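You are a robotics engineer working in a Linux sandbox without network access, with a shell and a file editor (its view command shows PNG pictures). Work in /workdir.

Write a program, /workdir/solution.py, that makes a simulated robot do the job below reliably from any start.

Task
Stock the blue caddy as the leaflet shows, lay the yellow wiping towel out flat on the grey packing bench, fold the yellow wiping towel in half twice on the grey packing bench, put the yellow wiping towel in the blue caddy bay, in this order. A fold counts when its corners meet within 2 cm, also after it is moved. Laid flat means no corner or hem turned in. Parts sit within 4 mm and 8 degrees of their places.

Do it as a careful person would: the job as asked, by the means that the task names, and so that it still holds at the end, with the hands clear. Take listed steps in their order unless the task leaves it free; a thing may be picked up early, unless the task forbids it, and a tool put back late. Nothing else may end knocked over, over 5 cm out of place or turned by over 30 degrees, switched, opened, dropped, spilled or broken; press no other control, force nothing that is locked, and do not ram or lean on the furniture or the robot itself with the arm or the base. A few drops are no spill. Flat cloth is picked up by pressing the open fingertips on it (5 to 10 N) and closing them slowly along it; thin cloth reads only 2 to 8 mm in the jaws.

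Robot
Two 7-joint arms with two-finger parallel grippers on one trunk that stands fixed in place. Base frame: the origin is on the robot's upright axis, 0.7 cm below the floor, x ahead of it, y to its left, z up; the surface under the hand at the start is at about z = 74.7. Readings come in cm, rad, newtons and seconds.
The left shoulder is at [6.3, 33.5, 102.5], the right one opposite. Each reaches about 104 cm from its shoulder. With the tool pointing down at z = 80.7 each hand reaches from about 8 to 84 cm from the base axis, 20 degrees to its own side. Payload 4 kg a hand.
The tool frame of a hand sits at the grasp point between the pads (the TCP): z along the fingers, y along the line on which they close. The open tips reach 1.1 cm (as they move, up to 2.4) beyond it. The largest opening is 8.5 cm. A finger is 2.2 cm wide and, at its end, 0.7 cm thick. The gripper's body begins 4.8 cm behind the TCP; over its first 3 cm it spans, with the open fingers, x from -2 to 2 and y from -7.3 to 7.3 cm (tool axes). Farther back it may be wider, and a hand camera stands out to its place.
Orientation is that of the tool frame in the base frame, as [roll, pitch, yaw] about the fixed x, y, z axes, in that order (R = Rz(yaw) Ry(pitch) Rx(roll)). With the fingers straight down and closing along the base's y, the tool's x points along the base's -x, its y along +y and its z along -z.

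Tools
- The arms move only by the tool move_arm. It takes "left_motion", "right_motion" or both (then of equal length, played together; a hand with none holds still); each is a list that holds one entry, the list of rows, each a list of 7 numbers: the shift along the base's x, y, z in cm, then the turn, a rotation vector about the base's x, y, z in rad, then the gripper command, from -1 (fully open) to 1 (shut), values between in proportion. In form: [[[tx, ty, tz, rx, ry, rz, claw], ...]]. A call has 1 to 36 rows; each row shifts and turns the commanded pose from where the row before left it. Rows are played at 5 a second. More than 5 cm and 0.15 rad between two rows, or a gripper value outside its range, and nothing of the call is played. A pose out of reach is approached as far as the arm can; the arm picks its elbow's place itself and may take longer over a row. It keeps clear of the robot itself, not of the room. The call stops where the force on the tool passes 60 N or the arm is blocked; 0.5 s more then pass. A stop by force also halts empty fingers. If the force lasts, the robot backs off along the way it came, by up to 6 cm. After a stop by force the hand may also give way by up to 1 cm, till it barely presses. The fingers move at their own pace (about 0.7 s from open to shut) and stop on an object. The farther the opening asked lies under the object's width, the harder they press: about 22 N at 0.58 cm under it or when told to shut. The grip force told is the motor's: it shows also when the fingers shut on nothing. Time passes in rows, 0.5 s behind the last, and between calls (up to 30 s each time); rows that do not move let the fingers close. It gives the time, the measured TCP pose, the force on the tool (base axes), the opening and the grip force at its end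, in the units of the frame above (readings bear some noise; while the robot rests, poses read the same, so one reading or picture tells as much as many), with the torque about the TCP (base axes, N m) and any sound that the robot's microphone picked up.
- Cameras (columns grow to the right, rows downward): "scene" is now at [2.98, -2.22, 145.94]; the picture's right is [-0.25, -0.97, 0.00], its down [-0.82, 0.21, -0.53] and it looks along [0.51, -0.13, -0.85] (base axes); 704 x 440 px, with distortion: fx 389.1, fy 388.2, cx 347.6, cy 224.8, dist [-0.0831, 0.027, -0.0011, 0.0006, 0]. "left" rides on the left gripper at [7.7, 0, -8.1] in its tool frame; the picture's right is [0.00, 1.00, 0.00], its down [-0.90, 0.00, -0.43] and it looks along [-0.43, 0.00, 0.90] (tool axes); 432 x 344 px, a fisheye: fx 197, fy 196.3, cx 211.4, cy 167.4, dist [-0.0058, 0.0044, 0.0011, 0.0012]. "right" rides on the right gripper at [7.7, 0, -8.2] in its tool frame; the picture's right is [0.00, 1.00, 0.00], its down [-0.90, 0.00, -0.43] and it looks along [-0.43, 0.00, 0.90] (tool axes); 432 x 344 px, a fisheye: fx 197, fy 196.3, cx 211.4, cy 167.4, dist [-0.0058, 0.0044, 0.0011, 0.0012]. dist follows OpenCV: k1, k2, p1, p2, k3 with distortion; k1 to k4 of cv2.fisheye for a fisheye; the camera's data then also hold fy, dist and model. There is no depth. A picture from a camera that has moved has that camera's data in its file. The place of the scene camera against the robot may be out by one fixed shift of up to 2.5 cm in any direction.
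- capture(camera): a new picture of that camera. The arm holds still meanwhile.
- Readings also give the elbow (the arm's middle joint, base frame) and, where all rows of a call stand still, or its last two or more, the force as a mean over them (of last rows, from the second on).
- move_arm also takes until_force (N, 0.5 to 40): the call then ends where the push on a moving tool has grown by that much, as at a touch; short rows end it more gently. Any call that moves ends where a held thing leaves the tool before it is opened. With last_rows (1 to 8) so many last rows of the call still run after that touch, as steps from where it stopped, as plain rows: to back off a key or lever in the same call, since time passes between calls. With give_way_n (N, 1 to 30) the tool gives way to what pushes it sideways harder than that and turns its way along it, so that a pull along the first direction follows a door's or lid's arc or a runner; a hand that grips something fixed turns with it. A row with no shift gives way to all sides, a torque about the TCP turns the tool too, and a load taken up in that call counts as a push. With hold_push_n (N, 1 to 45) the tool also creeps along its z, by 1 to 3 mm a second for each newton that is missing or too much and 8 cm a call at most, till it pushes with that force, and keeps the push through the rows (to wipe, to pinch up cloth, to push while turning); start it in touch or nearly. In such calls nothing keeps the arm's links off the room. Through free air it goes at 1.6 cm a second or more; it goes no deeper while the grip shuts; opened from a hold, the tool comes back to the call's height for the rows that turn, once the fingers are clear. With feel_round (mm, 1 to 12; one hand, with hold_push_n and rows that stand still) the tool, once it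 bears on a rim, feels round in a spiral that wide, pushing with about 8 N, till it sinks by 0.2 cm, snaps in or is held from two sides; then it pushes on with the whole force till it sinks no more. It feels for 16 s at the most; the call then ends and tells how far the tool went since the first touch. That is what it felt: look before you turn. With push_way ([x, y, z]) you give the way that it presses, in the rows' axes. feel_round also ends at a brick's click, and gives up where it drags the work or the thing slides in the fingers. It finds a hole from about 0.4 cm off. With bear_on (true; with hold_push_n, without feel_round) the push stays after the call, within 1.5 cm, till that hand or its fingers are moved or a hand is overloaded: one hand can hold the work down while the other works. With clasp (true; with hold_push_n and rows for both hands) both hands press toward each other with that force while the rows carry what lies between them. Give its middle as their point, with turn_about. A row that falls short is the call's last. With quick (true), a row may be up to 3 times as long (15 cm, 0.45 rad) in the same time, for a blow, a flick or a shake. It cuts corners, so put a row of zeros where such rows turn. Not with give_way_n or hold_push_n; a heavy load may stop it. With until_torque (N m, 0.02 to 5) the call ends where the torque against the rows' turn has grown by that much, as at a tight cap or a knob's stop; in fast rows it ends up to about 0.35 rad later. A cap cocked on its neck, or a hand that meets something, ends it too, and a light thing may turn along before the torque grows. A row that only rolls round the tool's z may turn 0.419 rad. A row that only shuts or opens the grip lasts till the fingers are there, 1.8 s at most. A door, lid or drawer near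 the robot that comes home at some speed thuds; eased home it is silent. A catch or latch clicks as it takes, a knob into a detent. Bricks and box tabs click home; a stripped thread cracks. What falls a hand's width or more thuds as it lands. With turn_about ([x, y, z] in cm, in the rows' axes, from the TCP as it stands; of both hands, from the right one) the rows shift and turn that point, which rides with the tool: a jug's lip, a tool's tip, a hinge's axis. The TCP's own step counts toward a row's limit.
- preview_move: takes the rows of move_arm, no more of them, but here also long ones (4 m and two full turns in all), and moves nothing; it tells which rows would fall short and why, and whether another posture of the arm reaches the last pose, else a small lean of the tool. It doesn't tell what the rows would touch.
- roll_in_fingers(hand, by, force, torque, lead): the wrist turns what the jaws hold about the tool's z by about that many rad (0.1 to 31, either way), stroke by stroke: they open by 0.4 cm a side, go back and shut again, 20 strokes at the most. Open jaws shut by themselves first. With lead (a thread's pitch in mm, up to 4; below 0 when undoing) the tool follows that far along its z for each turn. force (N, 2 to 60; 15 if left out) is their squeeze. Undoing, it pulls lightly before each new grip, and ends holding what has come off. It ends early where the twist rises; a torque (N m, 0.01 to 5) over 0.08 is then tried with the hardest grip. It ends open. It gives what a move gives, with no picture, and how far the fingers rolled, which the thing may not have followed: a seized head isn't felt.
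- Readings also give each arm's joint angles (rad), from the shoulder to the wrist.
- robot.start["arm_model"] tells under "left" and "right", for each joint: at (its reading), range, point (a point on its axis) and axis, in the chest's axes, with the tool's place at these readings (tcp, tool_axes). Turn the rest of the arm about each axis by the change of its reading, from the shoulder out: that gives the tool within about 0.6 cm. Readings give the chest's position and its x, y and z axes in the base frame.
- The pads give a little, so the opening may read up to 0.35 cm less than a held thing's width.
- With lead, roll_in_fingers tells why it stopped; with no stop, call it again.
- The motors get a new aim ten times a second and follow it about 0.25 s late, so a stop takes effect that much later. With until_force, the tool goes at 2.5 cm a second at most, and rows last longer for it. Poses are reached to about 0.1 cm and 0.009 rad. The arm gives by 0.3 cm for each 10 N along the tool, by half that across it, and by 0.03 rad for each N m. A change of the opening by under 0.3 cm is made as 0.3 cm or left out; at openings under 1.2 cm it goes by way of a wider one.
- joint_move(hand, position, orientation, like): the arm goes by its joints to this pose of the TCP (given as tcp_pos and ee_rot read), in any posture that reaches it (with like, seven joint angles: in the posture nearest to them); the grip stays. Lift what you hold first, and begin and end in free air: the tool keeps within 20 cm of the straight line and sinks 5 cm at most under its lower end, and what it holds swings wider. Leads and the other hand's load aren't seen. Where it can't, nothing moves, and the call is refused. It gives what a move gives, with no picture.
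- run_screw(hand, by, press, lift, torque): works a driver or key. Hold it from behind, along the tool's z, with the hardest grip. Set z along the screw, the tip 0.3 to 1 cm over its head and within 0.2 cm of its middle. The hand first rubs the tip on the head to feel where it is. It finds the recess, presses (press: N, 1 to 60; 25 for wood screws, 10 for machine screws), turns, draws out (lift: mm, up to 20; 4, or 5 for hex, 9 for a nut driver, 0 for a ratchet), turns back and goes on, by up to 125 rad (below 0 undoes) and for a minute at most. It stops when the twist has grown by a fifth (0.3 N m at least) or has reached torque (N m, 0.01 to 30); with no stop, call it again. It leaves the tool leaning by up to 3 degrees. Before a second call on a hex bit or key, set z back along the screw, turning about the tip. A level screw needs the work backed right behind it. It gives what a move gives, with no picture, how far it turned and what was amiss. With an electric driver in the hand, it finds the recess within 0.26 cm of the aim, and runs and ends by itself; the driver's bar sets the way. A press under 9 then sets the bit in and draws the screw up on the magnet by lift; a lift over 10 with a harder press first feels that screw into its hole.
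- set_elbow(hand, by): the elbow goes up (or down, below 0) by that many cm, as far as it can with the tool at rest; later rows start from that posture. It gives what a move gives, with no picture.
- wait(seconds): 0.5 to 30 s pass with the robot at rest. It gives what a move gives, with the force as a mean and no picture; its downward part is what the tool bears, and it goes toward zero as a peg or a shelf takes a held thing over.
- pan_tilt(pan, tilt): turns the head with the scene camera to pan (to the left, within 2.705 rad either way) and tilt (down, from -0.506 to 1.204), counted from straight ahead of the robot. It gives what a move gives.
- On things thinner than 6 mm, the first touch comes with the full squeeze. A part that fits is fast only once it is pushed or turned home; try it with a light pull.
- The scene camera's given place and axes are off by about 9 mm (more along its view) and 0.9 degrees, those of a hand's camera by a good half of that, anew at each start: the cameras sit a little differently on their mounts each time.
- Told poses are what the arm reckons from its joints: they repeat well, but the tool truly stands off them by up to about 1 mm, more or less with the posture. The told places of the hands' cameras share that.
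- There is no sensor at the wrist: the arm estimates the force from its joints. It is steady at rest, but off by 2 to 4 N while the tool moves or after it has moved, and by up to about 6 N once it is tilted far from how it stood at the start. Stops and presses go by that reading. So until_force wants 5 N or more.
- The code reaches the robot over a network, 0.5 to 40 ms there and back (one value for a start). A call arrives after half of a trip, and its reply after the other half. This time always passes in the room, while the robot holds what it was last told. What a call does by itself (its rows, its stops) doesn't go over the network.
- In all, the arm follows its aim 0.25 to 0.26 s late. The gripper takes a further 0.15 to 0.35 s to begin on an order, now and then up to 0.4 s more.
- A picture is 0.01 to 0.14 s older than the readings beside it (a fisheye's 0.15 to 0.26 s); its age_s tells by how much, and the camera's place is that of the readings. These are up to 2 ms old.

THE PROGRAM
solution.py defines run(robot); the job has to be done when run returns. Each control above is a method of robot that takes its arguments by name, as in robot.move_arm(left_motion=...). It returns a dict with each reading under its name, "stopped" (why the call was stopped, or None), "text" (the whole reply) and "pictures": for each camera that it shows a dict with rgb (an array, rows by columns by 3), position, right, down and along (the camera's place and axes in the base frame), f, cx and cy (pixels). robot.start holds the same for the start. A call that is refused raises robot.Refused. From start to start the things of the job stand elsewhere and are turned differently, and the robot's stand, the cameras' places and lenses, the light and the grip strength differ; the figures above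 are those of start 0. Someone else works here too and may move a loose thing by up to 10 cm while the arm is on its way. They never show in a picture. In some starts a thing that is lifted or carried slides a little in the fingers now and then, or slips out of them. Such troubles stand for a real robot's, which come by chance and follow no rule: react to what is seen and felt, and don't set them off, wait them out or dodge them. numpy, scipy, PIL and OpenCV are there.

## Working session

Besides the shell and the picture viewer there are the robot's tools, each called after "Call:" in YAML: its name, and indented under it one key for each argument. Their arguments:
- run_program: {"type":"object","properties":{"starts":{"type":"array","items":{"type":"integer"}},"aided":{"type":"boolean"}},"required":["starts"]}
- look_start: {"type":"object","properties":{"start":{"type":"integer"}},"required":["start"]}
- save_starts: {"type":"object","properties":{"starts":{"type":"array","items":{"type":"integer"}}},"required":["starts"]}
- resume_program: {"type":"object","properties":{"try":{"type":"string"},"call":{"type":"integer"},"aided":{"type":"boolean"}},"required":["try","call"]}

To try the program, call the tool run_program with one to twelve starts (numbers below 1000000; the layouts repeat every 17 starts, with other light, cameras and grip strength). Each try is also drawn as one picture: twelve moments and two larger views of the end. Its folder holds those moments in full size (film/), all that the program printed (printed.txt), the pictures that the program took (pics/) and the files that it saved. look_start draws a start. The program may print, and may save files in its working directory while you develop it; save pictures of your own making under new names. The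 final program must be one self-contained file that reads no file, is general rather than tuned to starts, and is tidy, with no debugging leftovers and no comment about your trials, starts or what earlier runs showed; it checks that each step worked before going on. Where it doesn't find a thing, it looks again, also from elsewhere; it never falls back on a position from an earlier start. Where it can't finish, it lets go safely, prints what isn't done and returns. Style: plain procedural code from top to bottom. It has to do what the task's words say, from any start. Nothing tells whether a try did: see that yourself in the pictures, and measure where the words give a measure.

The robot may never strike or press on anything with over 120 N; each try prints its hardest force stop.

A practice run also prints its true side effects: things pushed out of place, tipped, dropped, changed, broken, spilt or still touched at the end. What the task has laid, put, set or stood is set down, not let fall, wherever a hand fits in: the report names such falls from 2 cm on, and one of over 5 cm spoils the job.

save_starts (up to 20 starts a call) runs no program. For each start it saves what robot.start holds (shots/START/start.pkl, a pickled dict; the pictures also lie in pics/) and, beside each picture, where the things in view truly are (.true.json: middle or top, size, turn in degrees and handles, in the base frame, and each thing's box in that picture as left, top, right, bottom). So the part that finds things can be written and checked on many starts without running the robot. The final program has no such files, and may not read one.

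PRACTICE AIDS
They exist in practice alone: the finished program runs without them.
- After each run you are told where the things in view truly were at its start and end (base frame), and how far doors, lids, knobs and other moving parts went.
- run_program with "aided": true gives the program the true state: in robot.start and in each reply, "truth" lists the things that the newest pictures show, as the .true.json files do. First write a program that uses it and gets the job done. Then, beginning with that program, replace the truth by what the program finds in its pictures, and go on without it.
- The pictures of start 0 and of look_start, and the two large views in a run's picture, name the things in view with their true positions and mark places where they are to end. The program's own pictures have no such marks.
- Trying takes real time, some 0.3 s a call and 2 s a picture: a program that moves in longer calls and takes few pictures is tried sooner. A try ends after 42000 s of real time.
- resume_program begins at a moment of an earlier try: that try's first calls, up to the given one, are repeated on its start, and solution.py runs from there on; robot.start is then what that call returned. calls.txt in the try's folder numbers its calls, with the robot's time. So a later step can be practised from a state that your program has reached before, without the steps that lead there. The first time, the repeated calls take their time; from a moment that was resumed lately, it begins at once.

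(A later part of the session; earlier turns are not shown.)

```bash
cd /workdir && cat src/p1_head.py src/p2_arm.py
```

```text
"""Stock the call-out caddy, then lay out, fold and stow the yellow towel.

Lengths are in cm, angles in rad unless a name says degrees.  All planning is
done in the bench frame, which is measured anew at every start: its origin is
on the bench top under the caddy's middle, x runs from the bay to the holes,
y to the left and z up.
"""
import itertools

import cv2
import numpy as np
from scipy.spatial.transform import Rotation

HANDS = ("left", "right")
UP = np.array([0.0, 0.0, 1.0])
WIDEST = 8.5
NOMINAL_BENCH_HEIGHT = 74.2

# The caddy in its own axes: half size, heights, and where the insert begins.
CADDY_HALF = (16.5, 11.1)
CADDY_FLOOR, INSERT_TOP, CADDY_RIM, INSERT_FRONT = 0.5, 3.13, 3.6, 5.17
STAND_HALF, STAND_TOP = (15.5, 7.2), 1.9

# The leaflet's steps in order: each part and its hole (x, y, radius seen from above).
HOLES = {
    "hydrometer": (13.15, 2.19, 1.08),
    "water bottle": (13.15, 7.55, 2.47),
    "grease tub": (13.15, -7.9, 2.3),
    "soda bottle": (13.15, -2.7, 2.1),
    "minus adapter": (7.56, 2.6, 1.58),
    "plus adapter": (7.56, 7.6, 1.14),
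    "fuse tube": (7.56, -7.9, 1.39),
    "brush": (7.56, -2.7, 1.6),
}

# All parts are round: (height, radius, colour of the face that ends there), from the foot up.
PROFILES = {
    "hydrometer": [(0, 0.98, "white"), (4.6, 0.98, "white"), (5.8, 0.97, "green"), (7.0, 0.97, "yellow"),
                   (8.2, 0.98, "red"), (10.1, 1.0, "white"), (10.1, 1.12, "red"), (11.9, 1.81, "red"),
                   (13.75, 1.39, "red"), (14.4, 0, "red")],
    "water bottle": [(0, 2.38, "white"), (10.25, 2.42, "white"), (11.8, 1.16, "white"), (13.42, 1.17, "blue"),
                     (13.42, 0, "blue")],
    "grease tub": [(0, 2.06, "green"), (5.33, 2.21, "green"), (5.33, 0, "green")],
    "soda bottle": [(0, 1.92, "yellow"), (8.1, 1.97, "yellow"), (9.83, 1.13, "yellow"), (11.4, 1.16, "black"),
                    (11.4, 0, "black")],
    "minus adapter": [(0, 1.0, "black"), (2.97, 1.06, "black"), (2.97, 0.88, "black"), (4.75, 0.8, "brass"),
                      (4.75, 0, "brass")],
    "plus adapter": [(0, 1.0, "red"), (2.97, 1.07, "red"), (2.97, 0.88, "red"), (4.77, 0.81, "brass"),
                     (4.77, 0, "brass")],
    "fuse tube": [(0, 1.16, "orange"), (6.64, 1.31, "orange"), (6.64, 0, "orange")],
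    "brush": [(0, 1.44, "steel"), (4.0, 1.48, "steel"), (4.0, 1.38, "steel"), (8.0, 1.32, "steel"),
              (8.6, 1.02, "steel"), (8.6, 0, "steel")],
}

# Colours as the shares of red and green (each with its spread) and a range of
# brightness, where the room's grey has the brightness 1.
COLOURS = {
    "red": (0.59, 0.09, 0.22, 0.04, 0.25, 3.0),
    "orange": (0.56, 0.055, 0.305, 0.022, 0.3, 3.0),
    "brass": (0.495, 0.045, 0.37, 0.02, 0.3, 3.0),
    "yellow": (0.475, 0.05, 0.4, 0.025, 0.4, 3.0),
    "towel": (0.52, 0.085, 0.385, 0.035, 0.12, 3.0),
    "green": (0.27, 0.06, 0.47, 0.06, 0.2, 3.0),
    "blue": (0.19, 0.055, 0.3, 0.04, 0.3, 3.0),
    "wood": (0.42, 0.035, 0.338, 0.02, 0.4, 3.0),
    "black": (0.34, 0.08, 0.333, 0.05, 0.0, 0.4),
    "white": (0.333, 0.035, 0.333, 0.025, 0.7, 3.0),
    "steel": (0.337, 0.07, 0.333, 0.03, 0.35, 3.0),
    "insert": (0.33, 0.03, 0.333, 0.02, 0.3, 0.8),
}

# What has been measured so far; filled in by run().
S = {}


class Trouble(Exception):
    """A step did not work out."""


# ---------------------------------------------------------------- geometry

def vec(*values):
    return np.array(values, float)


def length(v):
    return np.sqrt(np.sum(np.square(v), -1))


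def unit(v):
    v = np.asarray(v)
    return v / (length(v)[..., None] + 1e-9)


def turn(rotation_vector):
    return cv2.Rodrigues(np.asarray(rotation_vector, float))[0]


def turn_of(matrix):
    return Rotation.from_matrix(matrix).as_rotvec()


def yawed(angle):
    return turn(UP * angle)


def wrapped(angle):
    return (angle + np.pi) % (2 * np.pi) - np.pi


def heading(v):
    return np.arctan2(v[1], v[0])


def tool_down(yaw_degrees, lean_degrees=0.0):
    """Tool orientation with level jaws.  At yaw 0 the camera is on the -x side;
    a positive lean tips the wrist toward the camera's side."""
    lean = turn([0.0, -np.radians(lean_degrees), 0.0])
    return yawed(np.radians(yaw_degrees)) @ lean @ np.diag([-1.0, 1.0, -1.0])


def circle(count):
    angles = np.arange(count) * 2 * np.pi / count
    return np.c_[np.cos(angles), np.sin(angles)]


def grid(*axes):
    return np.stack(np.meshgrid(*axes, indexing="ij"), -1).astype(float)


def to_base(p):
    return S["origin"] + p @ S["axes"].T


def to_bench(p):
    return (np.asarray(p, float) - S["origin"]) @ S["axes"]


# -------------------------------------------------------------------- arms

FINGER_BLOCKS = 9
ARM_RADIUS, AMPLE_ROOM = 6.5, 3.0
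TALLEST, CLEAR_HEIGHT = 15.0, 21.0
SWIVELS = (0.0, 0.4, -0.4, 0.8, -0.8, 1.2, -1.2)
CHEST_FRONT = 11.0

# The hand as balls (x, y, z in tool axes, radius), for keeping the arms apart.
HAND_BALLS = np.array([(0, 2.3, -0.5, 1.8), (0, -2.3, -0.5, 1.8), (0, 4, -5, 2.4), (0, -4, -5, 2.4), (0, 4, -8.5, 2.8),
                       (0, -4, -8.5, 2.8), (0, 0, -8, 3), (0, 0, -13, 4.2), (0, 0, -19, 4.4), (0, 0, -25, 5),
                       (8.4, 0, -10, 2.8), (6, 2.5, -16, 3.3), (6, -2.5, -16, 3.3), (-4.4, 0, -11, 2.3)])


def prism(half_width, outline, middle=0.0):
    """Corners of a block with the given (y, z) outline, in tool axes."""
    return np.array([(middle + s * half_width, y, z) for s in (-1, 1) for y, z in outline])


def oblong(half_width, low, high):
    return [(-half_width, low), (half_width, low), (half_width, high), (-half_width, high)]


def tip_reach(width):
    """How far the fingertips reach beyond the TCP at an opening."""
    return np.sqrt(5.715 ** 2 - (width / 2 - 0.6) ** 2) - 3.3


def hand_blocks(width):
    """The hand as convex blocks; the first FINGER_BLOCKS show in its own camera."""
    w, tip = width / 2, tip_reach(width)
    knuckle = (6.3 + 0.28 * w - 0.025 * w * w, -6.6 - 0.72 * w)
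    blocks = []
    for s in (-1, 1):
        for half_width, outline in (
                (1.1, [(w, tip), (w + 0.75, tip), (w + 1.3, tip - 1.2), (w + 1.3, tip - 4.5), (w, tip - 4.5)]),
                (1.4, [(w + 0.3, tip - 4.1), (w + 3.1, tip - 4.7), (w + 3.2, tip - 5.8), (w + 0.3, tip - 5.6)]),
                (1.5, [(w + 1.9, tip - 5.2), (w + 3.2, tip - 4.9), knuckle, (3.6, -9.0)]),
                (2.0, [(w + 0.1, tip - 4.4), (w + 1.4, tip - 4.6), (2.2, -8.2), (0.5, -7.8)])):
            blocks.append(prism(half_width, [(s * y, z) for y, z in outline]))
    blocks.append(prism(1.9, [(-2.2, -5.2), (2.2, -5.2), (4.2, -8.6), (3.8, -11.0), (-3.8, -11.0), (-4.2, -8.6)]))
    blocks.append(prism(1.7, oblong(1.6, -12.0, -8.2), 8.4))
    blocks.append(prism(1.8, oblong(1.2, -13.2, -10.8), 5.3))
    blocks.append(prism(1.3, oblong(1.8, -12.8, -8.8), -4.4))
    blocks.append(prism(2.5, oblong(4.8, -18.0, -14.2), 6.0))
    for radius, low, high in ((3.9, -16.0, -10.6), (4.2, -26.0, -16.0), (6.0, -36.0, -26.0)):
        blocks.append(np.array([(radius * x, radius * y, z) for z in (low, high) for x, y in circle(10)]))
    return blocks


def hand_cloud(width):
    """Points all over the hand, in tool axes."""
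    key = round(2 * width)
    if key not in S["clouds"]:
        blocks = hand_blocks(key / 2)
        t = np.linspace(0, 1, 7)[:, None, None, None]
        points = np.vstack(blocks + [(t * b[:, None] + (1 - t) * b[None]).reshape(-1, 3) for b in blocks])
        cell = np.select([points[:, 2] > -2.5, points[:, 2] > -14], [0.7, 1.3], 2.6)[:, None]
        kept = np.unique(np.c_[np.floor(points / cell), cell], axis=0, return_index=True)[1]
        S["clouds"][key] = points[kept]
    return S["clouds"][key]


def pose(hand):
    reading = S["reading"]
    R = Rotation.from_euler("xyz", reading[hand + "_ee_rot"]).as_matrix()
    return to_bench(reading[hand + "_tcp_pos"]), S["axes"].T @ R


def opening(hand):
    return S["reading"][hand + "_grip_width"]


def joint_angles(hand):
    return np.array(S["reading"][hand + "_joint angles"], float)


def arm_frames(hand, q):
    """The TCP's pose and the joints' places and axes at the joint angles q."""
    model = S["arms"][hand]
    R, t, joints, axes = S["axes"].T, to_bench(S["reading"]["chest position"]), [], []
    for point, axis, angle in zip(model["point"], model["axis"], q - model["at"]):
        joints.append(R @ point + t)
        axes.append(R @ axis)
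        step = turn(axis * angle)
        R, t = R @ step, t + R @ (point - step @ point)
    return R @ model["tcp"] + t, R @ model["tool_axes"].T, np.array(joints), np.array(axes)


def solve_arm(hand, q, p, R, free=(0, 1, 2, 3, 4, 5, 6)):
    """Joint angles near q for a pose, or None."""
    q, free = np.array(q, float), list(free)
    for _ in range(25):
        at, axes_now, joints, axes = arm_frames(hand, q)
        error = np.r_[(p - at) / 40, cv2.Rodrigues(R @ axes_now.T)[0][:, 0]]
        if length(error) < 0.002:
            return q
        slopes = np.vstack([np.cross(axes, at - joints).T / 40, axes.T])[:, free]
        step = slopes.T @ np.linalg.solve(slopes @ slopes.T + 0.002 * np.eye(6), error)
        q[free] += step / max(1, np.abs(step).max() / 0.5)
    return None


def posture(hand, p, R, swivel):
    """Elbow-up joint angles for a pose, with the third joint at swivel, or None."""
    model = S["arms"][hand]
    wrist = to_base(p - 31 * R[:, 2]) - model["point"][1]
    q = vec(heading(wrist) * np.sign(model["axis"][0, 2]), 0.5, 0, 1.5, 0, 1.1, 0)
    _, axes_now, _, axes = arm_frames(hand, q)
    q[6] = heading(R[:, 0] @ axes_now) * np.sign(axes[6] @ axes_now[:, 2])
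    for angle in (0.0, swivel):
        q[2] = angle
        q = solve_arm(hand, q, p, R, (0, 1, 3, 4, 5, 6))
        if q is None:
            return None
    return wrapped(q)


def arm_ease(hand, q):
    """The arm's room in cm: from the wall, the bench, the chest and (scaled) from its joints' ends."""
    if q is None:
        return -np.inf
    joints = arm_frames(hand, q)[2]
    low, high = S["arms"][hand]["range"].T
    return min(S["wall"] - joints[3:5, 1].max() - ARM_RADIUS, joints[3:5, 2].min() - TALLEST - ARM_RADIUS,
               to_base(joints[5])[0] - CHEST_FRONT - ARM_RADIUS,
               25 * np.minimum(q - low, high - q).min() - 1, 15 * (q[3] - 0.55), 20 * (abs(q[5]) - 0.15))


def arm_balls(hand, q):
    """Hand and forearm as balls (x, y, z, radius)."""
    p, R, joints, _ = arm_frames(hand, q)
    return np.r_[np.c_[p + HAND_BALLS[:, :3] @ R.T, HAND_BALLS[:, 3]],
                 np.c_[np.linspace(joints[3], joints[5], 7), [ARM_RADIUS] * 7]]


def other_arm(hand):
    other = HANDS[hand == "left"]
    return arm_balls(other, joint_angles(other))


def ball_room(first, second):
    """The least gap between two sets of balls, or between two series of such sets."""
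    first, second = np.asarray(first)[..., :, None, :], np.asarray(second)[..., None, :, :]
    return np.min(length(first[..., :3] - second[..., :3]) - first[..., 3] - second[..., 3])


def between(start, end, step=4.0, turn_step=0.13):
    """Evenly spaced poses on the straight way from one pose to another."""
    shift, rotation = end[0] - start[0], turn_of(end[1] @ start[1].T)
    count = int(max(length(shift) / step, length(rotation) / turn_step)) + 1
    return [(start[0] + shift * k / count, turn(rotation * k / count) @ start[1]) for k in range(1, count + 1)]


def path_ease(hand, q, poses, balls=None):
    """The least room that the arm has, also from some balls, on straight ways through the poses, beginning at q."""
    least = arm_ease(hand, q)
    for start, end in zip(poses, poses[1:]):
        for p, R in between(start, end, 6.0, 0.25):
            if least < 0:
                return least
            q = solve_arm(hand, q, p, R)
            least = min(least, arm_ease(hand, q))
            if balls is not None and q is not None:
                least = min(least, ball_room(arm_balls(hand, q), balls))
    return least


def best_posture(hand, poses):
    """Joint angles at the first pose from which the arm can go through all, and its room."""
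    best = None, -np.inf
    for swivel in SWIVELS:
        q = posture(hand, *poses[0][:2], swivel)
        best = max(best, (q, path_ease(hand, q, poses)), key=lambda option: option[1])
        if best[1] > AMPLE_ROOM + 1:
            break
    return best


def command(name, **arguments):
    robot = S["robot"]
    try:
        S["reading"] = getattr(robot, name)(**arguments)
    except robot.Refused as refusal:
        raise Trouble(f"{name} was refused: {refusal}") from None
    return S["reading"]["stopped"]


def glide(paths, step=4.0, rest=0, **options):
    """Move hands on straight lines through waypoints (position, orientation[, opening]).

    With until_force, returns whether the move ended at a touch.
    """
    at, rows = {hand: pose(hand) for hand in paths}, {hand: [] for hand in paths}
    for waypoints in zip(*paths.values()):
        count = max(len(between(at[hand], goal, step)) for hand, goal in zip(paths, waypoints))
        shares = np.r_[0.3, 0.7, np.ones(count - 2), 0.7, 0.3] if count > 2 else np.ones(count)
        for hand, goal in zip(paths, waypoints):
            S["jaws"][hand] = goal[2] if len(goal) > 2 else S["jaws"][hand]
            change = np.ravel([goal[0] - at[hand][0], turn_of(goal[1] @ at[hand][1].T)] @ S["axes"].T) / count
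            rows[hand] += [np.r_[share * change, 1 - 2 * S["jaws"][hand] / WIDEST].tolist() for share in shares]
            at[hand] = goal
    for hand in paths:
        rows[hand] += [[0.0] * 6 + rows[hand][-1][6:]] * rest
    for first in range(0, len(rows[hand]), 36):
        stopped = command("move_arm", **{h + "_motion": [rows[h][first:first + 36]] for h in paths}, **options)
        if stopped and "as much as was asked" in stopped:
            return True
        if stopped:
            raise Trouble(f"a move was stopped: {stopped}")
        if "out of reach" in S["reading"]["text"]:
            raise Trouble("a pose was out of reach")
    if any(length(pose(hand)[0] - at[hand][0]) > 1.5 for hand in paths):
        raise Trouble("a hand fell short")
    return False


def shift_hand(hand, by, step=4.0, **options):
    p, R = pose(hand)
    return glide({hand: [(p + by, R)]}, step, **options)


def set_jaws(hands, *widths):
    glide({hand: [(*pose(hand), width) for width in widths] for hand in hands}, rest=1)


def hand_room(poses, width=WIDEST):
    """The least distance between the hand and its surroundings over some poses."""
    return min(room_distance(p + hand_cloud(width) @ R.T).min() for p, R in poses)


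def swing_room(hand, start, end):
    """The least room that hand and arm have on an even move of all joints."""
    way = np.linspace(start, end, int(np.abs(end - start).max() / 0.12) + 3)[1:-1]
    return min(hand_room([arm_frames(hand, q)[:2] for q in way], opening(hand)),
               min(S["wall"] - ARM_RADIUS - arm_frames(hand, q)[2][3, 1] for q in way))


def swing(hand, q, p, R):
    angles = Rotation.from_matrix(S["axes"] @ R).as_euler("xyz")
    stopped = command("joint_move", hand=hand, position=to_base(p).tolist(), orientation=angles.tolist(),
                      like=q.tolist())
    if stopped:
        raise Trouble(f"a move was stopped: {stopped}")


def travel(hand, poses):
    """Take an empty hand through free air to the first pose, in a posture that suits all of them."""
    here, goal = pose(hand), poses[0][:2]
    q, ease = best_posture(hand, poses)
    if ease < 0:
        raise Trouble(f"the {hand} hand cannot reach {np.round(goal[0])}")
    needed = min(hand_room([here, goal], opening(hand)) - 0.3, 1.5)
    if (path_ease(hand, joint_angles(hand), [here] + poses) >= min(ease, AMPLE_ROOM) - 0.5
            and path_ease(hand, joint_angles(hand), [here, goal], other_arm(hand)) > 0
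            and hand_room(between(here, goal), opening(hand)) > needed):
        glide({hand: [goal]}, rest=1)
        return
    if swing_room(hand, joint_angles(hand), q) < min(needed, ease):
        detour = vec(-4, 0 if hand == "left" else -35, 32), tool_down(150)
        swing(hand, best_posture(hand, [detour])[0], *detour)
    swing(hand, q, *goal)


def rise(hand, height=CLEAR_HEIGHT):
    if pose(hand)[0][2] < height - 0.5:
        shift_hand(hand, UP * (height - pose(hand)[0][2]))
```

```bash
cd /workdir && cat src/p7_towel.py src/p8_fold.py src/p9_run.py
```

```text
# --------------------------------------------------------- seeing the towel

TOWEL, CELL = 33.6, 0.2


def flat_way(degrees):
    return yawed(np.radians(degrees))[:, 0]


def outlines(views, colour, height=0.3):
    """Outlines (anticlockwise, points CELL apart, largest first) of what has a colour in every view that sees it."""
    corner = vec(S["front"] - 10, -85, height)
    ground = corner + grid(np.arange(0, 80, CELL), np.arange(0, 110, CELL), [0])[:, :, 0]
    agreed, seen_at_all = np.ones(ground.shape[:2], np.float32), False
    for view in views:
        pixels = project(view, ground.astype(np.float32))
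        seen = in_sight(view, pixels)
        agreed = np.where(seen, np.minimum(agreed, sample(colour_map(view, colour), pixels)), agreed)
        seen_at_all = seen_at_all | seen
    mask = (cv2.GaussianBlur(agreed * seen_at_all, (0, 0), 0.8) > 0.5).astype(np.uint8)
    found = []
    for contour in sorted(cv2.findContours(mask, cv2.RETR_EXTERNAL, cv2.CHAIN_APPROX_NONE)[0], key=cv2.contourArea):
        if cv2.contourArea(contour) * CELL ** 2 > 60:
            cells = cv2.approxPolyDP(contour, 0.7, True)[:, 0, ::-1]
            points = corner + CELL * np.c_[cells, np.zeros(len(cells))][[*range(len(cells)), 0]]
            along = np.r_[0, np.cumsum(length(np.diff(points, axis=0)))]
            found.insert(0, np.transpose([np.interp(np.arange(0, along[-1], CELL), along, c) for c in points.T]))
    return found


def area(outline):
    return cv2.contourArea(outline[:, :2].astype(np.float32))


def corner_angles(outline, span):
    """At each point of an outline, the inner angle in degrees between the points span before and after."""
    ahead, behind = (np.roll(outline, -k * round(span / CELL), 0) - outline for k in (1, -1))
    return np.degrees(heading(behind.T) - heading(ahead.T)) % 360


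def corners_of(outline):
    """The outline's tips as (how unlike a flat corner, place, way inward), the best first."""
    angles = np.array([corner_angles(outline, span) for span in (1.4, 2.6, 4.0)])
    mean, reach = angles.mean(0), round(3 / CELL)
    tips = (mean < 140) & (mean <= np.min([np.roll(mean, k) for k in range(-reach, reach + 1)], 0))
    inward = unit(unit(np.roll(outline, reach, 0) - outline) + unit(np.roll(outline, -reach, 0) - outline))
    unlike = np.abs(angles - [[100], [95], [93]]).mean(0)
    return sorted([(unlike[k], outline[k] * [1, 1, 0], inward[k]) for k in np.flatnonzero(tips)], key=lambda c: c[0])


def views_of(middle):
    """Pictures of a place on the bench, by the left hand from above and by the head."""
    views = tour([(middle[0] - 5, middle[1] + 5, 22, 135, -15)])
    park("left")
    return views + [look("scene")]


def see_towel(middle=None):
    """The towel's outline."""
    middle = S["site"] if middle is None else middle
    for offset in ((0, 0, 0), (0, 18, 0), (15, 0, 0)):
        found = outlines(views_of(middle + offset), "towel")
        if found:
            return found[0]
    raise Trouble("the towel is not to be seen")


def choose_site():
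    """Find room for the open towel on the bench, right of the caddy and clear of other laundry."""
    views = views_of(vec(0, -30, 0))
    refit_caddy(views)
    caddy = on_caddy(grid(np.linspace(-1, 1, 12) * CADDY_HALF[0], [-CADDY_HALF[1]], [0]).reshape(-1, 3))
    heaps = [heap for heap in outlines(views, "blue") if heap[:, 1].mean() < caddy[:, 1].min()]
    circles = [cv2.minEnclosingCircle(heap[:, :2].astype(np.float32)) for heap in heaps]
    S["heaps"] = [(vec(*middle, 0), radius - 1.5) for middle, radius in circles]
    others, options = np.vstack(heaps + [np.zeros((0, 3))]), []
    for x in S["front"] + TOWEL / 2 + np.arange(2.5, 12):
        left = caddy[np.abs(caddy[:, 0] - x) < TOWEL / 2 + 2, 1].min()
        right = others[np.abs(others[:, 0] - x) < TOWEL / 2, 1].max(initial=left - TOWEL - 6)
        options.append((min(left - right, TOWEL + 1) - 0.1 * x, x, min((left + right) / 2, left - TOWEL / 2 - 1.5)))
    S["site"] = vec(*max(options)[1:], 0)


# ------------------------------------------------------- handling the towel
# A track is a list of (point, axes) for a pinched place of the towel.  The
# first of the axes is the way in which the cloth was swept into the jaws.

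PINCH_WIDTH, WRIST_LENGTH, WRIST_REACH = 4.4, 31.0, 68.5
ALONG_HEM, FROM_HEM = PINCH_WIDTH + 1.2, 1.3


def facing(degrees):
    return yawed(np.radians(degrees))


def tip_pose(hand, point, R):
    """The tool pose with the shut fingertips' lowest edge at a point, tipped toward the shoulder if it is too far."""
    shoulder = arm_frames(hand, joint_angles(hand))[2][1]
    for angle in np.arange(0, 1.3, 0.04):
        tilted = turn(unit(np.cross(UP, shoulder - point)) * angle) @ R
        p = point - tip_reach(0.0) * tilted[:, 2] + PAD * abs(tilted[2, 0]) * UP
        if length(p - WRIST_LENGTH * tilted[:, 2] - shoulder) < WRIST_REACH:
            break
    return p, tilted


def track_poses(hand, grip, track):
    """Tool poses along a track; grip is the tool's orientation in the track's axes."""
    return [tip_pose(hand, point, axes @ grip) for point, axes in track]


def approach(track):
    """A track, preceded by the way down of the open hand."""
    point, axes = track[0]
    return [(point - PINCH_WIDTH / 2 * axes[:, 0] + height * UP, axes) for height in (14, 0)] + track


def follow(hand, track, grip):
    """Where the arm is at each step if the hand pinches with a grip and follows a track; None if it cannot."""
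    poses = track_poses(hand, grip, approach(track))
    lifted = [(p + 1.2 * UP, R) for p, R in poses + track_poses(hand, grip, approach(track[-1:])[:2])]
    if abs(poses[1][1][2, 1]) > 0.03 or hand_room(lifted, PINCH_WIDTH) < 0.6:
        return None
    q, ease = best_posture(hand, poses)
    if ease < 0.5:
        return None
    balls = []
    for p, R in poses:
        solved = solve_arm(hand, q, p, R)
        q = q if solved is None else solved
        balls.append(arm_balls(hand, q))
    return balls


def plan_pinch(tracks):
    """Grips with which the hands can follow tracks without meeting each other, or None."""
    options, found = itertools.product((0, 12, -12, 25, -25), range(-48, 49, 8), (90, 270)), []
    for skew, lean, flip in sorted(options, key=lambda option: 2 * abs(option[0]) + abs(option[1])):
        for hand, track in tracks.items():
            grip = tool_down(skew + flip, lean)
            balls = follow(hand, track, grip)
            if balls is None:
                continue
            if len(tracks) == 1 and ball_room(balls[:3], other_arm(hand)) > 1:
                return {hand: grip}
            for other, other_grip, other_balls in found:
                if other != hand and ball_room(balls, other_balls) > 1.5:
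                    return {hand: grip, other: other_grip}
            found.append((hand, grip, balls))
    return None


def sweep(hand, push, width):
    """Bear on the cloth and go to an opening, with the inner finger staying where it is."""
    shift_hand(hand, -UP * pose(hand)[0][2], step=0.25, until_force=6)
    (p, R), now = pose(hand), S["jaws"][hand]
    way = R @ S["pinched"][hand][0]
    widths = [now] * 3 + list(np.linspace(now, width, 9))
    glide({hand: [(p + (now - was) / 2 * way, R, to) for was, to in zip(widths, widths[1:] + [width])]},
          rest=3, hold_push_n=push, push_way=[0, 0, -1])


def pinch(tracks, thickest=1.0):
    """Pinch up the towel at the first point of each hand's track."""
    grips = plan_pinch(tracks)
    if grips is None:
        raise Trouble("the towel cannot be reached there")
    for hand, track in tracks.items():
        set_jaws([hand], PINCH_WIDTH)
        travel(hand, track_poses(hand, grips[hand], approach(track)))
    for hand, track in tracks.items():
        S["pinched"][hand] = grips[hand]
        p, R = track_poses(hand, grips[hand], approach(track))[1]
        for push in (7, 10):
            glide({hand: [(p + 3.0 * UP, R, PINCH_WIDTH)]}, step=3.0, rest=1)
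            sweep(hand, push, 0.0)
            if opening(hand) > 0.1:
                break
        if not 0.1 < opening(hand) < thickest:
            raise Trouble(f"the {hand} hand pinched {opening(hand):.2f} cm of towel")


def carry(tracks, step=2.0, rest=0):
    """Move the pinched places of the towel along tracks."""
    glide({hand: track_poses(hand, S["pinched"][hand], track) for hand, track in tracks.items()}, step, rest)
    if any(opening(hand) < 0.08 for hand in tracks):
        raise Trouble("the towel slipped out of the fingers")


def release(hands, smooth=True):
    """Let go of the towel; to smooth the pinched ridges out, the fingers bear on it while they open."""
    for hand in hands if smooth else ():
        sweep(hand, 4, PINCH_WIDTH + 0.6)
    if not smooth:
        set_jaws(hands, PINCH_WIDTH / 2, PINCH_WIDTH)
    glide({hand: [(pose(hand)[0] + 3 * UP, pose(hand)[1])] for hand in hands}, step=1.0)
    glide({hand: [tip_pose(hand, pose(hand)[0] * [1, 1, 0] + 17 * UP, pose(hand)[1])] for hand in hands})
    for hand in hands:
        del S["pinched"][hand]


def laying(end, axes, degrees, drop, drag, end_height=0.9):
    """A track that lays down cloth which hangs by drop, and drags it, so that it stretches from end toward degrees."""
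    return [(end + share * (drop + drag) * flat_way(degrees) + max(height * drop, end_height) * UP, axes)
            for share, height in ((1.05, 1.1), (1.0, 0.95), (0.65, 0.5), (0.3, 0.17), (0.0, 0.0))]


def by_corner(place, inward, hem):
    """Where to pinch by a corner, sweeping along its hem to the left (1) or right (-1) of the way inward."""
    axes = yawed(heading(inward) + hem * np.pi / 4)
    return place + axes @ vec(ALONG_HEM, -hem * FROM_HEM, 0), axes


# ------------------------------------------------------ laying the towel out

def square_tracks(side, drag):
    """Tracks on which the hands lay the towel out by two corners, which end near (side -1) or far (side 1)."""
    tracks = {}
    for hand, across in zip(HANDS, (1, -1)):
        corner = TOWEL / 2 * vec(side, across, 0)
        tracks[hand] = laying(*by_corner(S["site"] + corner, -corner, side * across), 90 + 90 * side, TOWEL - 1, drag)
    return tracks


def spread(corners, side, drag):
    """Lift the towel by two neighbouring corners and lay it out."""
    tracks, across = square_tracks(side, drag), unit(corners[0][1] - corners[1][1])
    twist = wrapped(np.pi / 2 - heading(across))
    for hand, corner, sign in zip(HANDS, corners, (1, -1)):
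        point, axes = by_corner(*corner[1:], side * sign)
        offset = sign * (TOWEL / 2 - ALONG_HEM - 0.3) * across
        turning = [(S["site"] + yawed(share * twist) @ offset + height * TOWEL * UP, yawed(share * twist) @ axes)
                   for share, height in ((0.1, 0.9), (0.55, 1.05))]
        tracks[hand] = [(point, axes), (point + 14 * UP, axes)] + turning + tracks[hand]
    pinch(tracks)
    carry({hand: tracks[hand][1:5] for hand in HANDS}, rest=4)
    carry({hand: tracks[hand][5:] for hand in HANDS})
    release(HANDS)


# ------------------------------------------------------------------ the job

def begin(robot):
    S.clear()
    S.update(robot=robot, reading=robot.start, origin=vec(0, 0, NOMINAL_BENCH_HEIGHT), axes=np.eye(3),
             mount={camera: np.zeros(6) for camera in HANDS + ("scene",)}, jaws={hand: WIDEST for hand in HANDS},
             caddy=np.zeros(3), stand=None, parts={}, stocked=[], hold=None, clouds={},
             wall=999.0, front=-999.0, back=999.0, heaps=[], pinched={},
             arms={hand: {key: np.array(value, float) for key, value in robot.start["arm_model"][hand].items()}
                   for hand in HANDS})
```

```bash
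cd /workdir && cat src/p3_cam.py src/p4_room.py
```

```text
# ----------------------------------------------------------------- cameras

def make_view(camera, picture):
    """A picture with its colours scaled to the grey of the room, and its lens."""
    rgb = picture["rgb"].astype(np.float32) + 4.0
    view = {key: picture[key] for key in ("f", "fy", "cx", "cy")}
    view.update(camera=camera, dist=[float(k) for k in picture["dist"]],
                told_position=np.array(picture["position"], float),
                told_axes=np.array([picture[key] for key in ("right", "down", "along")], float))
    view["clear"] = unobstructed(view, rgb.shape[:2])
    pixels = cv2.blur(rgb, (5, 5))[view["clear"] > 0][::7]
    grey = np.ones(3)
    for limit in (0.25, 0.15):
        scaled = pixels / grey
        plain = pixels[np.ptp(scaled, axis=1) < limit * scaled.max(1)]
        if len(plain) > 50:
            grey = np.median(plain[plain[:, 1] >= np.percentile(plain[:, 1], 40)], 0)
    view["rgb"] = rgb / grey.astype(np.float32)
    return view


def look(camera):
    return make_view(camera, S["robot"].capture(camera=camera)["pictures"][camera])


def camera_pose(view):
    """Place and axes (rows) in the bench frame, corrected for the camera's mount."""
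    mount = S["mount"][view["camera"]]
    position = view["told_position"] + mount[:3] @ view["told_axes"]
    return to_bench(position), turn(mount[3:]) @ view["told_axes"] @ S["axes"]


def project(view, points):
    position, axes = camera_pose(view)
    points = np.asarray(points)
    kind = np.float32 if points.dtype == np.float32 else float
    c = (points - position.astype(kind)) @ axes.T.astype(kind)
    x, y, z = c[..., 0], c[..., 1], c[..., 2]
    k = view["dist"]
    if view["camera"] == "scene":
        z = np.maximum(z, 1.0)
        x, y = x / z, y / z
        r2 = x * x + y * y
        scale = 1 + r2 * (k[0] + r2 * (k[1] + r2 * k[4]))
        x, y = (x * scale + 2 * k[2] * x * y + k[3] * (r2 + 2 * x * x),
                y * scale + 2 * k[3] * x * y + k[2] * (r2 + 2 * y * y))
    else:
        r = np.sqrt(x * x + y * y) + 1e-6
        t = np.arctan2(r, z)
        t2 = t * t
        scale = t * (1 + t2 * (k[0] + t2 * (k[1] + t2 * (k[2] + t2 * k[3])))) / r
        x, y = x * scale, y * scale
    return np.stack([view["cx"] + view["f"] * x, view["cy"] + view["fy"] * y], -1)


def sample(image, pixels):
    """Bilinear values of an image at an array of pixel positions; 0 outside it."""
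    flat = pixels.reshape(-1, 2).astype(np.float32)
    padded = np.zeros((len(flat) // 1024 * 1024 + 1024, 2), np.float32)
    padded[:len(flat)] = np.clip(flat, -9, 9999)
    values = cv2.remap(image, padded.reshape(-1, 1024, 2), None, cv2.INTER_LINEAR)
    values = values.reshape((-1,) + image.shape[2:])[:len(flat)]
    return values.reshape(pixels.shape[:-1] + image.shape[2:])


def unobstructed(view, shape):
    """1 where the picture shows neither the lens's rim nor one of the hands or arms."""
    clear = np.zeros(shape, np.uint8)
    clear[3:-3, 3:-3] = 1
    if view["camera"] != "scene":
        rows, columns = np.indices(shape)
        clear[np.hypot(columns - view["cx"], rows - view["cy"]) > 207] = 0
    position, axes = camera_pose(view)
    for hand in HANDS:
        p, R = pose(hand)
        blocks = hand_blocks(opening(hand))
        for block in blocks[:FINGER_BLOCKS] if hand == view["camera"] else blocks:
            corners = p + block @ R.T
            if np.min(unit(corners - position) @ axes[2]) > -0.3:
                pixels = project(view, (corners[:, None] + corners[None]).reshape(-1, 3) / 2)
                cv2.fillConvexPoly(clear, cv2.convexHull(np.clip(pixels, -3000, 3000).astype(np.int32)), 0)
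        joints = arm_frames(hand, joint_angles(hand))[2]
        for middle in np.linspace(joints[:-1], joints[1:], 8).reshape(-1, 3) if view["camera"] == "scene" else ():
            if unit(middle - position) @ axes[2] > 0.4:
                outline = middle + ARM_RADIUS * circle(12) @ np.linalg.svd([middle - position])[2][1:]
                cv2.fillConvexPoly(clear, np.clip(project(view, outline), -3000, 3000).astype(np.int32), 0)
    return cv2.erode(clear, np.ones((7, 7), np.uint8)).astype(np.float32)


def in_sight(view, pixels):
    return sample(view["clear"], pixels) > 0.9


def project_edges(view, points, tangents):
    """Pixels of points on edges, and the unit normals of the edges in the picture."""
    pixels = project(view, points)
    along = unit(project(view, points + 0.05 * tangents) - pixels)
    return pixels, np.stack([along[..., 1], -along[..., 0]], -1)


def edge_offsets(view, pixels, normals, reach):
    """How far along each normal the nearest strong edge lies, and its strength."""
    steps = np.arange(-reach - 1.5, reach + 1.6, 0.5)
    line = pixels[:, None] + steps[:, None] * normals[:, None]
    side = normals[:, None, ::-1] * [1, -1]
    profile = np.sqrt(sum(sample(view["rgb"], line + k * side) for k in (-1, 0, 1)) / 3)
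    slope = length(profile[:, 4:] - profile[:, :-4])
    steps = steps[2:-2]
    peak = (slope[:, 1:-1] >= slope[:, :-2]) & (slope[:, 1:-1] > slope[:, 2:])
    merit = peak * np.sqrt(slope[:, 1:-1]) * np.exp(-0.5 * (steps[1:-1] / reach) ** 2)
    rows, best = np.arange(len(pixels)), merit.argmax(1) + 1
    before, at, after = slope[rows, best - 1], slope[rows, best], slope[rows, best + 1]
    shift = np.clip((before - after) / (2 * (before - 2 * at + after) - 1e-9), -0.5, 0.5)
    return steps[best] + 0.5 * shift, at * peak[rows, best - 1]


def fit_edges(views, edges, spread, reaches):
    """Fit parameters, starting from zero, so that a model's edges lie on the pictures'.

    edges(parameters, view) gives pixels, normals and which of them can be seen;
    spread is how far each parameter is expected to be from zero.  Returns the
    parameters, their standard errors and the share of edge points that matched.
    """
    spread = np.asarray(spread, float)
    x = np.zeros(len(spread))
    for reach in reaches:
        slopes, offsets, strengths = [], [], []
        for view in views:
            pixels, normals, seen = edges(x * spread, view)
            seen = seen & in_sight(view, pixels)
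            moved = [edges((x + 0.01 * e) * spread, view)[0] for e in np.eye(len(x))]
            slopes.append(np.sum((np.array(moved) - pixels) * normals, -1).T[seen] / 0.01)
            offset, strength = edge_offsets(view, pixels[seen], normals[seen], reach)
            offsets.append(offset)
            strengths.append(np.clip(strength / 0.08, 0, 1) ** 2)
        slope, offset, strength = np.vstack(slopes), np.hstack(offsets), np.hstack(strengths)
        step = np.zeros(len(x))
        for scale in reach * vec(1.0, 0.6, 0.4, 0.25, 0.2):
            weight = strength / (1 + ((offset - slope @ step) / scale) ** 2) ** 2
            information = slope.T @ (weight[:, None] * slope) + np.eye(len(x))
            step = np.linalg.solve(information, slope.T @ (weight * offset) - x)
        x += step
    matched = np.sum((np.abs(offset - slope @ step) < 0.7) & (strength > 0.1)) / (len(offset) + 5)
    return x * spread, np.sqrt(np.diag(np.linalg.inv(information))) * spread, matched


def colour_map(view, colour):
    """How well each pixel has a colour, from 0 to 1."""
    if colour not in view:
        red, red_spread, green, green_spread, darkest, brightest = COLOURS[colour]
        rgb = cv2.GaussianBlur(view["rgb"], (0, 0), 0.9)
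        share, bright = rgb / rgb.sum(-1, keepdims=True), rgb.max(-1)
        off = ((share[..., 0] - red) / red_spread) ** 2 + ((share[..., 1] - green) / green_spread) ** 2
        off += ((bright - np.clip(bright, darkest, brightest)) / 0.08) ** 2
        view[colour] = 1 / (1 + (off / 2) ** 3)
    return view[colour]


def edge_map(view):
    """Per pixel, the direction of the edge there (as a doubled angle), long where it is distinct."""
    if "edges" not in view:
        smooth = cv2.GaussianBlur(np.sqrt(view["rgb"]), (0, 0), 0.9)
        dy, dx = np.gradient(smooth, axis=(0, 1))
        tensor = np.stack([dx * dx - dy * dy, 2 * dx * dy, dx * dx + dy * dy], -1).sum(2)
        tensor = cv2.GaussianBlur(tensor, (0, 0), 0.9)
        floor = 4 * np.median(tensor[..., 2][view["clear"] > 0]) + 1e-4
        view["edges"] = (tensor[..., :2] / (tensor[..., 2:] + floor)).astype(np.float32)
    return view["edges"]


def edge_strength(view, pixels, normals):
    """How clearly an edge with the given normal runs through each pixel, from -1 to 1."""
    edge, nx, ny = sample(edge_map(view), pixels), normals[..., 0], normals[..., 1]
    return edge[..., 0] * (nx * nx - ny * ny) + edge[..., 1] * 2 * nx * ny


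def colour_at(views, points, colour):
    """How well the views agree that points have a colour, and how many of them see each."""
    total = count = 0
    for view in views:
        pixels = project(view, points.astype(np.float32))
        seen = in_sight(view, pixels)
        total, count = total + seen * sample(colour_map(view, colour), pixels), count + seen
    return (total / np.maximum(count, 1)).astype(np.float32), count


# ---------------------------------------------------------------- the room

LEAFLET_HEIGHT, WALL_GAP = 28.0, 1.0


def own_axes(points, place):
    """Points in the axes of something flat that lies at (x, y, yaw)."""
    return (points - vec(place[0], place[1], 0)) @ yawed(place[2])


def on_caddy(points, place=None):
    place = S["caddy"] if place is None else place
    return np.asarray(points, float) @ yawed(place[2]).T + vec(place[0], place[1], 0)


def seat(name):
    return on_caddy([*HOLES[name][:2], CADDY_FLOOR])


def beyond(*excesses):
    """Distance from a solid, given by how much points exceed it along perpendicular ways."""
    return np.sqrt(sum(np.maximum(e, 0) ** 2 for e in excesses)) + np.minimum(np.maximum.reduce(excesses), 0)


def part_distance(points, name, foot, axis):
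    z, r = part_shape(name)[:2]
    along = (points - foot) @ axis
    out = np.sqrt(np.maximum(np.sum((points - foot) ** 2, -1) - along ** 2, 0))
    wide = np.flatnonzero(r > 0.75 * r.max())
    low, high = max(wide[0] - 1, 0), min(wide[-1] + 1, len(z) - 1)
    belly = beyond(out - r.max(), z[low] - along, along - (z[high] + z[wide[-1]]) / 2)
    return np.minimum(belly, beyond(out - r[1:-1].min(), -along, along - z[-1]))


def loose_distance(points, without=None):
    """Distance of points from the caddy, the stand and the parts."""
    x, y, z = np.moveaxis(own_axes(points, S["caddy"]), -1, 0)
    outline = beyond(np.abs(x) - CADDY_HALF[0], np.abs(y) - CADDY_HALF[1])
    nearest = np.minimum(beyond(np.abs(outline + 0.25) - 0.25, z - CADDY_RIM),
                         beyond(np.maximum(outline, INSERT_FRONT - x), z - INSERT_TOP))
    if S["stand"] is not None:
        x, y, z = np.moveaxis(own_axes(points, S["stand"]), -1, 0)
        nearest = np.minimum(nearest, beyond(np.abs(x) - STAND_HALF[0], np.abs(y) - STAND_HALF[1], z - STAND_TOP))
    for name, (foot, axis) in S["parts"].items():
        if name != without:
            nearest = np.minimum(nearest, part_distance(points, name, foot, axis))
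    return nearest


def room_distance(points, without=None):
    """Distance of points from everything known but the towel; large ones are cut off."""
    x, y, z = np.moveaxis(points, -1, 0)
    nearest = np.minimum.reduce([beyond(z, S["front"] - x), S["wall"] - y, beyond(S["back"] - x, z - LEAFLET_HEIGHT)]
                                + [length(points - middle) - radius for middle, radius in S["heaps"]])
    low = z < TALLEST + 7
    nearest[low] = np.minimum(nearest[low], loose_distance(points[low], without))
    return nearest


def unhidden(view, points, without=None, first=0.5):
    """Whether nothing known stands between the camera and each point."""
    rays = unit(camera_pose(view)[0] - points)
    return loose_distance(points[:, None] + rays[:, None] * np.arange(first, 20, 0.5)[:, None], without).min(1) > 0.1


def match_plan(views, middle, half, height, cell, yaws, plan):
    """Where a flat pattern lies within half of middle: (x, y, yaw) and a score up to 1.

    plan(x, y) gives, for each colour, weights over the pattern's own axes.
    """
    steps = np.arange(-half - 22, half + 22.01, cell)
    ground = grid(middle[0] + steps, middle[1] + steps, [height])[:, :, 0]
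    patch = np.arange(-22, 22.01, cell)
    patch = grid(patch, patch, [0])[:, :, 0]
    maps = {}
    for colour in plan(patch[..., 0], patch[..., 1]):
        agreed, count = colour_at(views, ground, colour)
        maps[colour] = ((2 * agreed - 1) * (count > 0)).astype(np.float32)
    best = None, -np.inf
    for yaw in yaws:
        local = own_axes(patch, (0, 0, yaw))
        weights = plan(local[..., 0], local[..., 1])
        score = sum(cv2.matchTemplate(maps[c], w.astype(np.float32), cv2.TM_CCORR) for c, w in weights.items())
        score /= sum(np.abs(w).sum() for w in weights.values())
        i, j = np.unravel_index(score.argmax(), score.shape)
        if score[i, j] > best[1]:
            best = vec(middle[0] - half + i * cell, middle[1] - half + j * cell, yaw), score[i, j]
    return best


def caddy_plan(x, y):
    outline = np.maximum(np.abs(x) - CADDY_HALF[0], np.abs(y) - CADDY_HALF[1])
    insert, around = (outline < -0.5) & (x > INSERT_FRONT), (outline > 0.5) & (outline < 3)
    for hole_x, hole_y, radius in HOLES.values():
        insert &= np.hypot(x - hole_x, y - hole_y) > radius + 0.2
    blue = (outline < 0) & ~insert
    return {"blue": blue * np.where(x > INSERT_FRONT, 3.0, 1.0) - 2.0 * around - 2.0 * insert,
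            "insert": 1.0 * insert - 1.0 * (around & (x > INSERT_FRONT))}


def stand_plan(x, y):
    outline = np.maximum(np.abs(x) - STAND_HALF[0], np.abs(y) - STAND_HALF[1])
    return {"wood": 1.0 * (outline < 0) - 1.0 * ((outline > 0) & (outline < 2))}


def caddy_edges(view, place, cache):
    """The caddy's holes and rim in a picture."""
    a = np.arange(20) * np.pi / 10
    t = np.linspace(-0.92, 0.92, 16)
    points = [np.c_[x + r * np.cos(a), y + r * np.sin(a), INSERT_TOP + 0 * a] for x, y, r in HOLES.values()]
    tangents = [np.c_[-np.sin(a), np.cos(a), 0 * a]] * len(HOLES)
    lines = [(0, INSERT_FRONT, INSERT_TOP)] + [(k, s * CADDY_HALF[k], CADDY_RIM) for k in (0, 1) for s in (-1, 1)]
    for k, at, height in lines:
        points.append(np.eye(3)[k] * at + np.outer(t * CADDY_HALF[1 - k], np.eye(3)[1 - k]) + UP * height)
        tangents.append(np.tile(np.eye(3)[1 - k], (len(t), 1)))
    points = on_caddy(np.vstack(points), place)
    if id(view) not in cache:
        camera = own_axes(camera_pose(view)[0], place)
        far_sides = [True] + [camera[k] / at < 1 for k, at, _ in lines[1:]]
        distinct = np.r_[[True] * (len(a) * len(HOLES)), np.repeat(far_sides, len(t))]
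        cache[id(view)] = distinct & unhidden(view, points + 0.15 * UP)
    return (*project_edges(view, points, np.vstack(tangents) @ yawed(place[2]).T), cache[id(view)])


def shift_frame(by):
    """Move the bench frame by (x, y, z, yaw)."""
    S["origin"], S["axes"] = to_base(by[:3]), S["axes"] @ yawed(by[3])


def calibrate(views, frame_spread, mount_spread, reaches):
    """Fit the bench frame and one camera's mount to the caddy as the views show it."""
    camera = views[0]["camera"]
    origin, axes, mount, cache = S["origin"], S["axes"], S["mount"][camera], {}

    def edges(x, view):
        S.update(origin=origin, axes=axes)
        shift_frame(x[:4])
        S["mount"][camera] = mount + x[4:]
        return caddy_edges(view, S["caddy"], cache)

    spread = np.r_[frame_spread * vec(1, 1, 1, 0.04), mount_spread * vec(1, 1, 1.6, 0.02, 0.02, 0.02)]
    x, _, matched = fit_edges(views, edges, spread, reaches)
    edges(x, views[0])
    return matched


def park(hand):
    """Put an empty hand where it hides nothing and hinders nothing."""
    rise(hand)
    if hand == "left":
        travel(hand, [(vec(-6, 10, 30), tool_down(150))])
    else:
        travel(hand, [(to_bench([48, -42, S["origin"][2] + 34]), S["axes"].T @ tool_down(170))])


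def tour(stops):
    """Left-hand pictures from those of the (x, y, z, yaw, lean) that have room and are within reach."""
    views = []
    for x, y, z, yaw, lean in stops:
        stop = vec(x, y, z), tool_down(yaw, lean)
        if hand_room([stop]) > 1.0 and best_posture("left", [stop])[1] > 0:
            travel("left", [stop])
            views.append(look("left"))
    return views


def find_caddy():
    """Put the bench frame roughly under the caddy, from the head's camera."""
    pan, tilt = S["reading"]["head pan, tilt"]
    for look_round in (0.0, 0.5, -0.5):
        if look_round:
            command("pan_tilt", pan=pan + look_round, tilt=tilt)
        place, score = match_plan([look("scene")], (50, 10), 55, 2.0, 0.5, np.radians(np.arange(-39, 40, 3)), caddy_plan)
        if score > 0.3:
            shift_frame(vec(place[0], place[1], 0, place[2]))
            return
    raise Trouble("the blue caddy is not to be seen")


def measure_frame():
    """Look at the caddy from several sides; this fixes the bench frame and the left camera's mount."""
    glide({"left": [(vec(-3, 0, 28), pose("left")[1])]})
    for yaw in (180, 165, 195, 150):
        views = tour([(-1, 0, 26, yaw, 0)])
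        place, _ = match_plan(views, (0, 0), 15, 2.5, 0.4, np.radians(np.arange(-180, 180, 1.5)), caddy_plan)
        shift_frame(vec(place[0], place[1], 0, place[2]))
        if calibrate(views, 1.0, 0.3, (6, 4, 3, 2)) > 0.55:
            break
    else:
        raise Trouble("the caddy's holes are not to be seen")
    for stop in ((4, 0, 15, 180, 12), (8, 0, 12, 180, -20), (8, -2, 12, 130, -10), (10, -1, 12, 90, -20),
                 (8, -3, 12, 90, 20), (9, -1, 12, 50, 0)):
        views += tour([stop])
        if calibrate(views, 1.0, 0.3, (6, 4, 3, 2)) < 0.55 or calibrate(views[-1:], 1e-4, 1e-4, (2,)) < 0.5:
            return False
    return calibrate(views, 0.5, 0.5, (2, 1.5)) > 0.55


def aim_head():
    """Turn the head to the caddy and the bench on its right, and fit its camera's place to the caddy."""
    way = to_base(vec(0, -16, 0)) - look("scene")["told_position"]
    command("pan_tilt", pan=float(heading(way)), tilt=float(min(np.arctan2(-way[2], length(way[:2])), 1.2)))
    command("wait", seconds=0.5)
    view = look("scene")
    place, _ = match_plan([view], S["caddy"], 8, 2.5, 0.3, [S["caddy"][2]], caddy_plan)
    S["mount"]["scene"][:3] += view["told_axes"] @ S["axes"] @ ((S["caddy"] - place) * [1, 1, 0])
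    return calibrate([view], 1e-4, 1.0, (5, 4, 3, 2, 1.5)) > 0.4


def bench_line(views, axis, places, span):
    """The first of the lines across an axis of the bench top that shows as an edge."""
    points = grid(places, np.linspace(*span, 40), [0.0])[:, :, 0]
    points = points[..., [axis, 1 - axis, 2]]
    total = count = 0
    for view in views:
        pixels, normals = project_edges(view, points, np.eye(3)[1 - axis])
        seen = in_sight(view, pixels) & unhidden(view, points.reshape(-1, 3)).reshape(pixels.shape[:2])
        total, count = total + (seen * edge_strength(view, pixels, normals)).sum(1), count + seen.sum(1)
    score = total / (count + 20)
    first = np.argmax(score >= 0.7 * score.max())
    return places[first + score[first:first + 8].argmax()]


def measure_bench(views):
    """Find the stand, the bench's front edge, the wall along its left edge and the leaflet's foot."""
    S["stand"], _ = match_plan(views, (5, 15), 25, STAND_TOP, 0.3, np.radians(np.arange(-30, 31, 2)), stand_plan)
    S["wall"] = bench_line(views, 1, S["stand"][1] + STAND_HALF[1] + np.arange(1, 25, 0.1), (-15, 35)) + WALL_GAP
    S["front"] = bench_line(views, 0, -CADDY_HALF[0] - np.arange(2, 11, 0.1), (-25, 25))
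    S["back"] = bench_line(views, 0, CADDY_HALF[0] + np.arange(12, 45, 0.1), (-8, 25)) - 0.8


def refit_caddy(views):
    """Bring the caddy's place up to date; returns whether the views show it there."""
    for reaches in ((3, 2, 1.5), (6, 4, 3, 2, 1.5)):
        place, cache = S["caddy"], {}
        if len(reaches) > 3:
            yaws = place[2] + np.radians(np.arange(-30, 31, 1.5))
            place, _ = match_plan(views, place, 15, 2.5, 0.4, yaws, caddy_plan)
        change, _, matched = fit_edges(views, lambda x, view: caddy_edges(view, place + x, cache),
                                       (0.5, 0.5, 0.02), reaches)
        if matched > 0.5:
            S["caddy"] = place + change
            for name in S["stocked"]:
                S["parts"][name] = seat(name), UP
            return True
    return False
```

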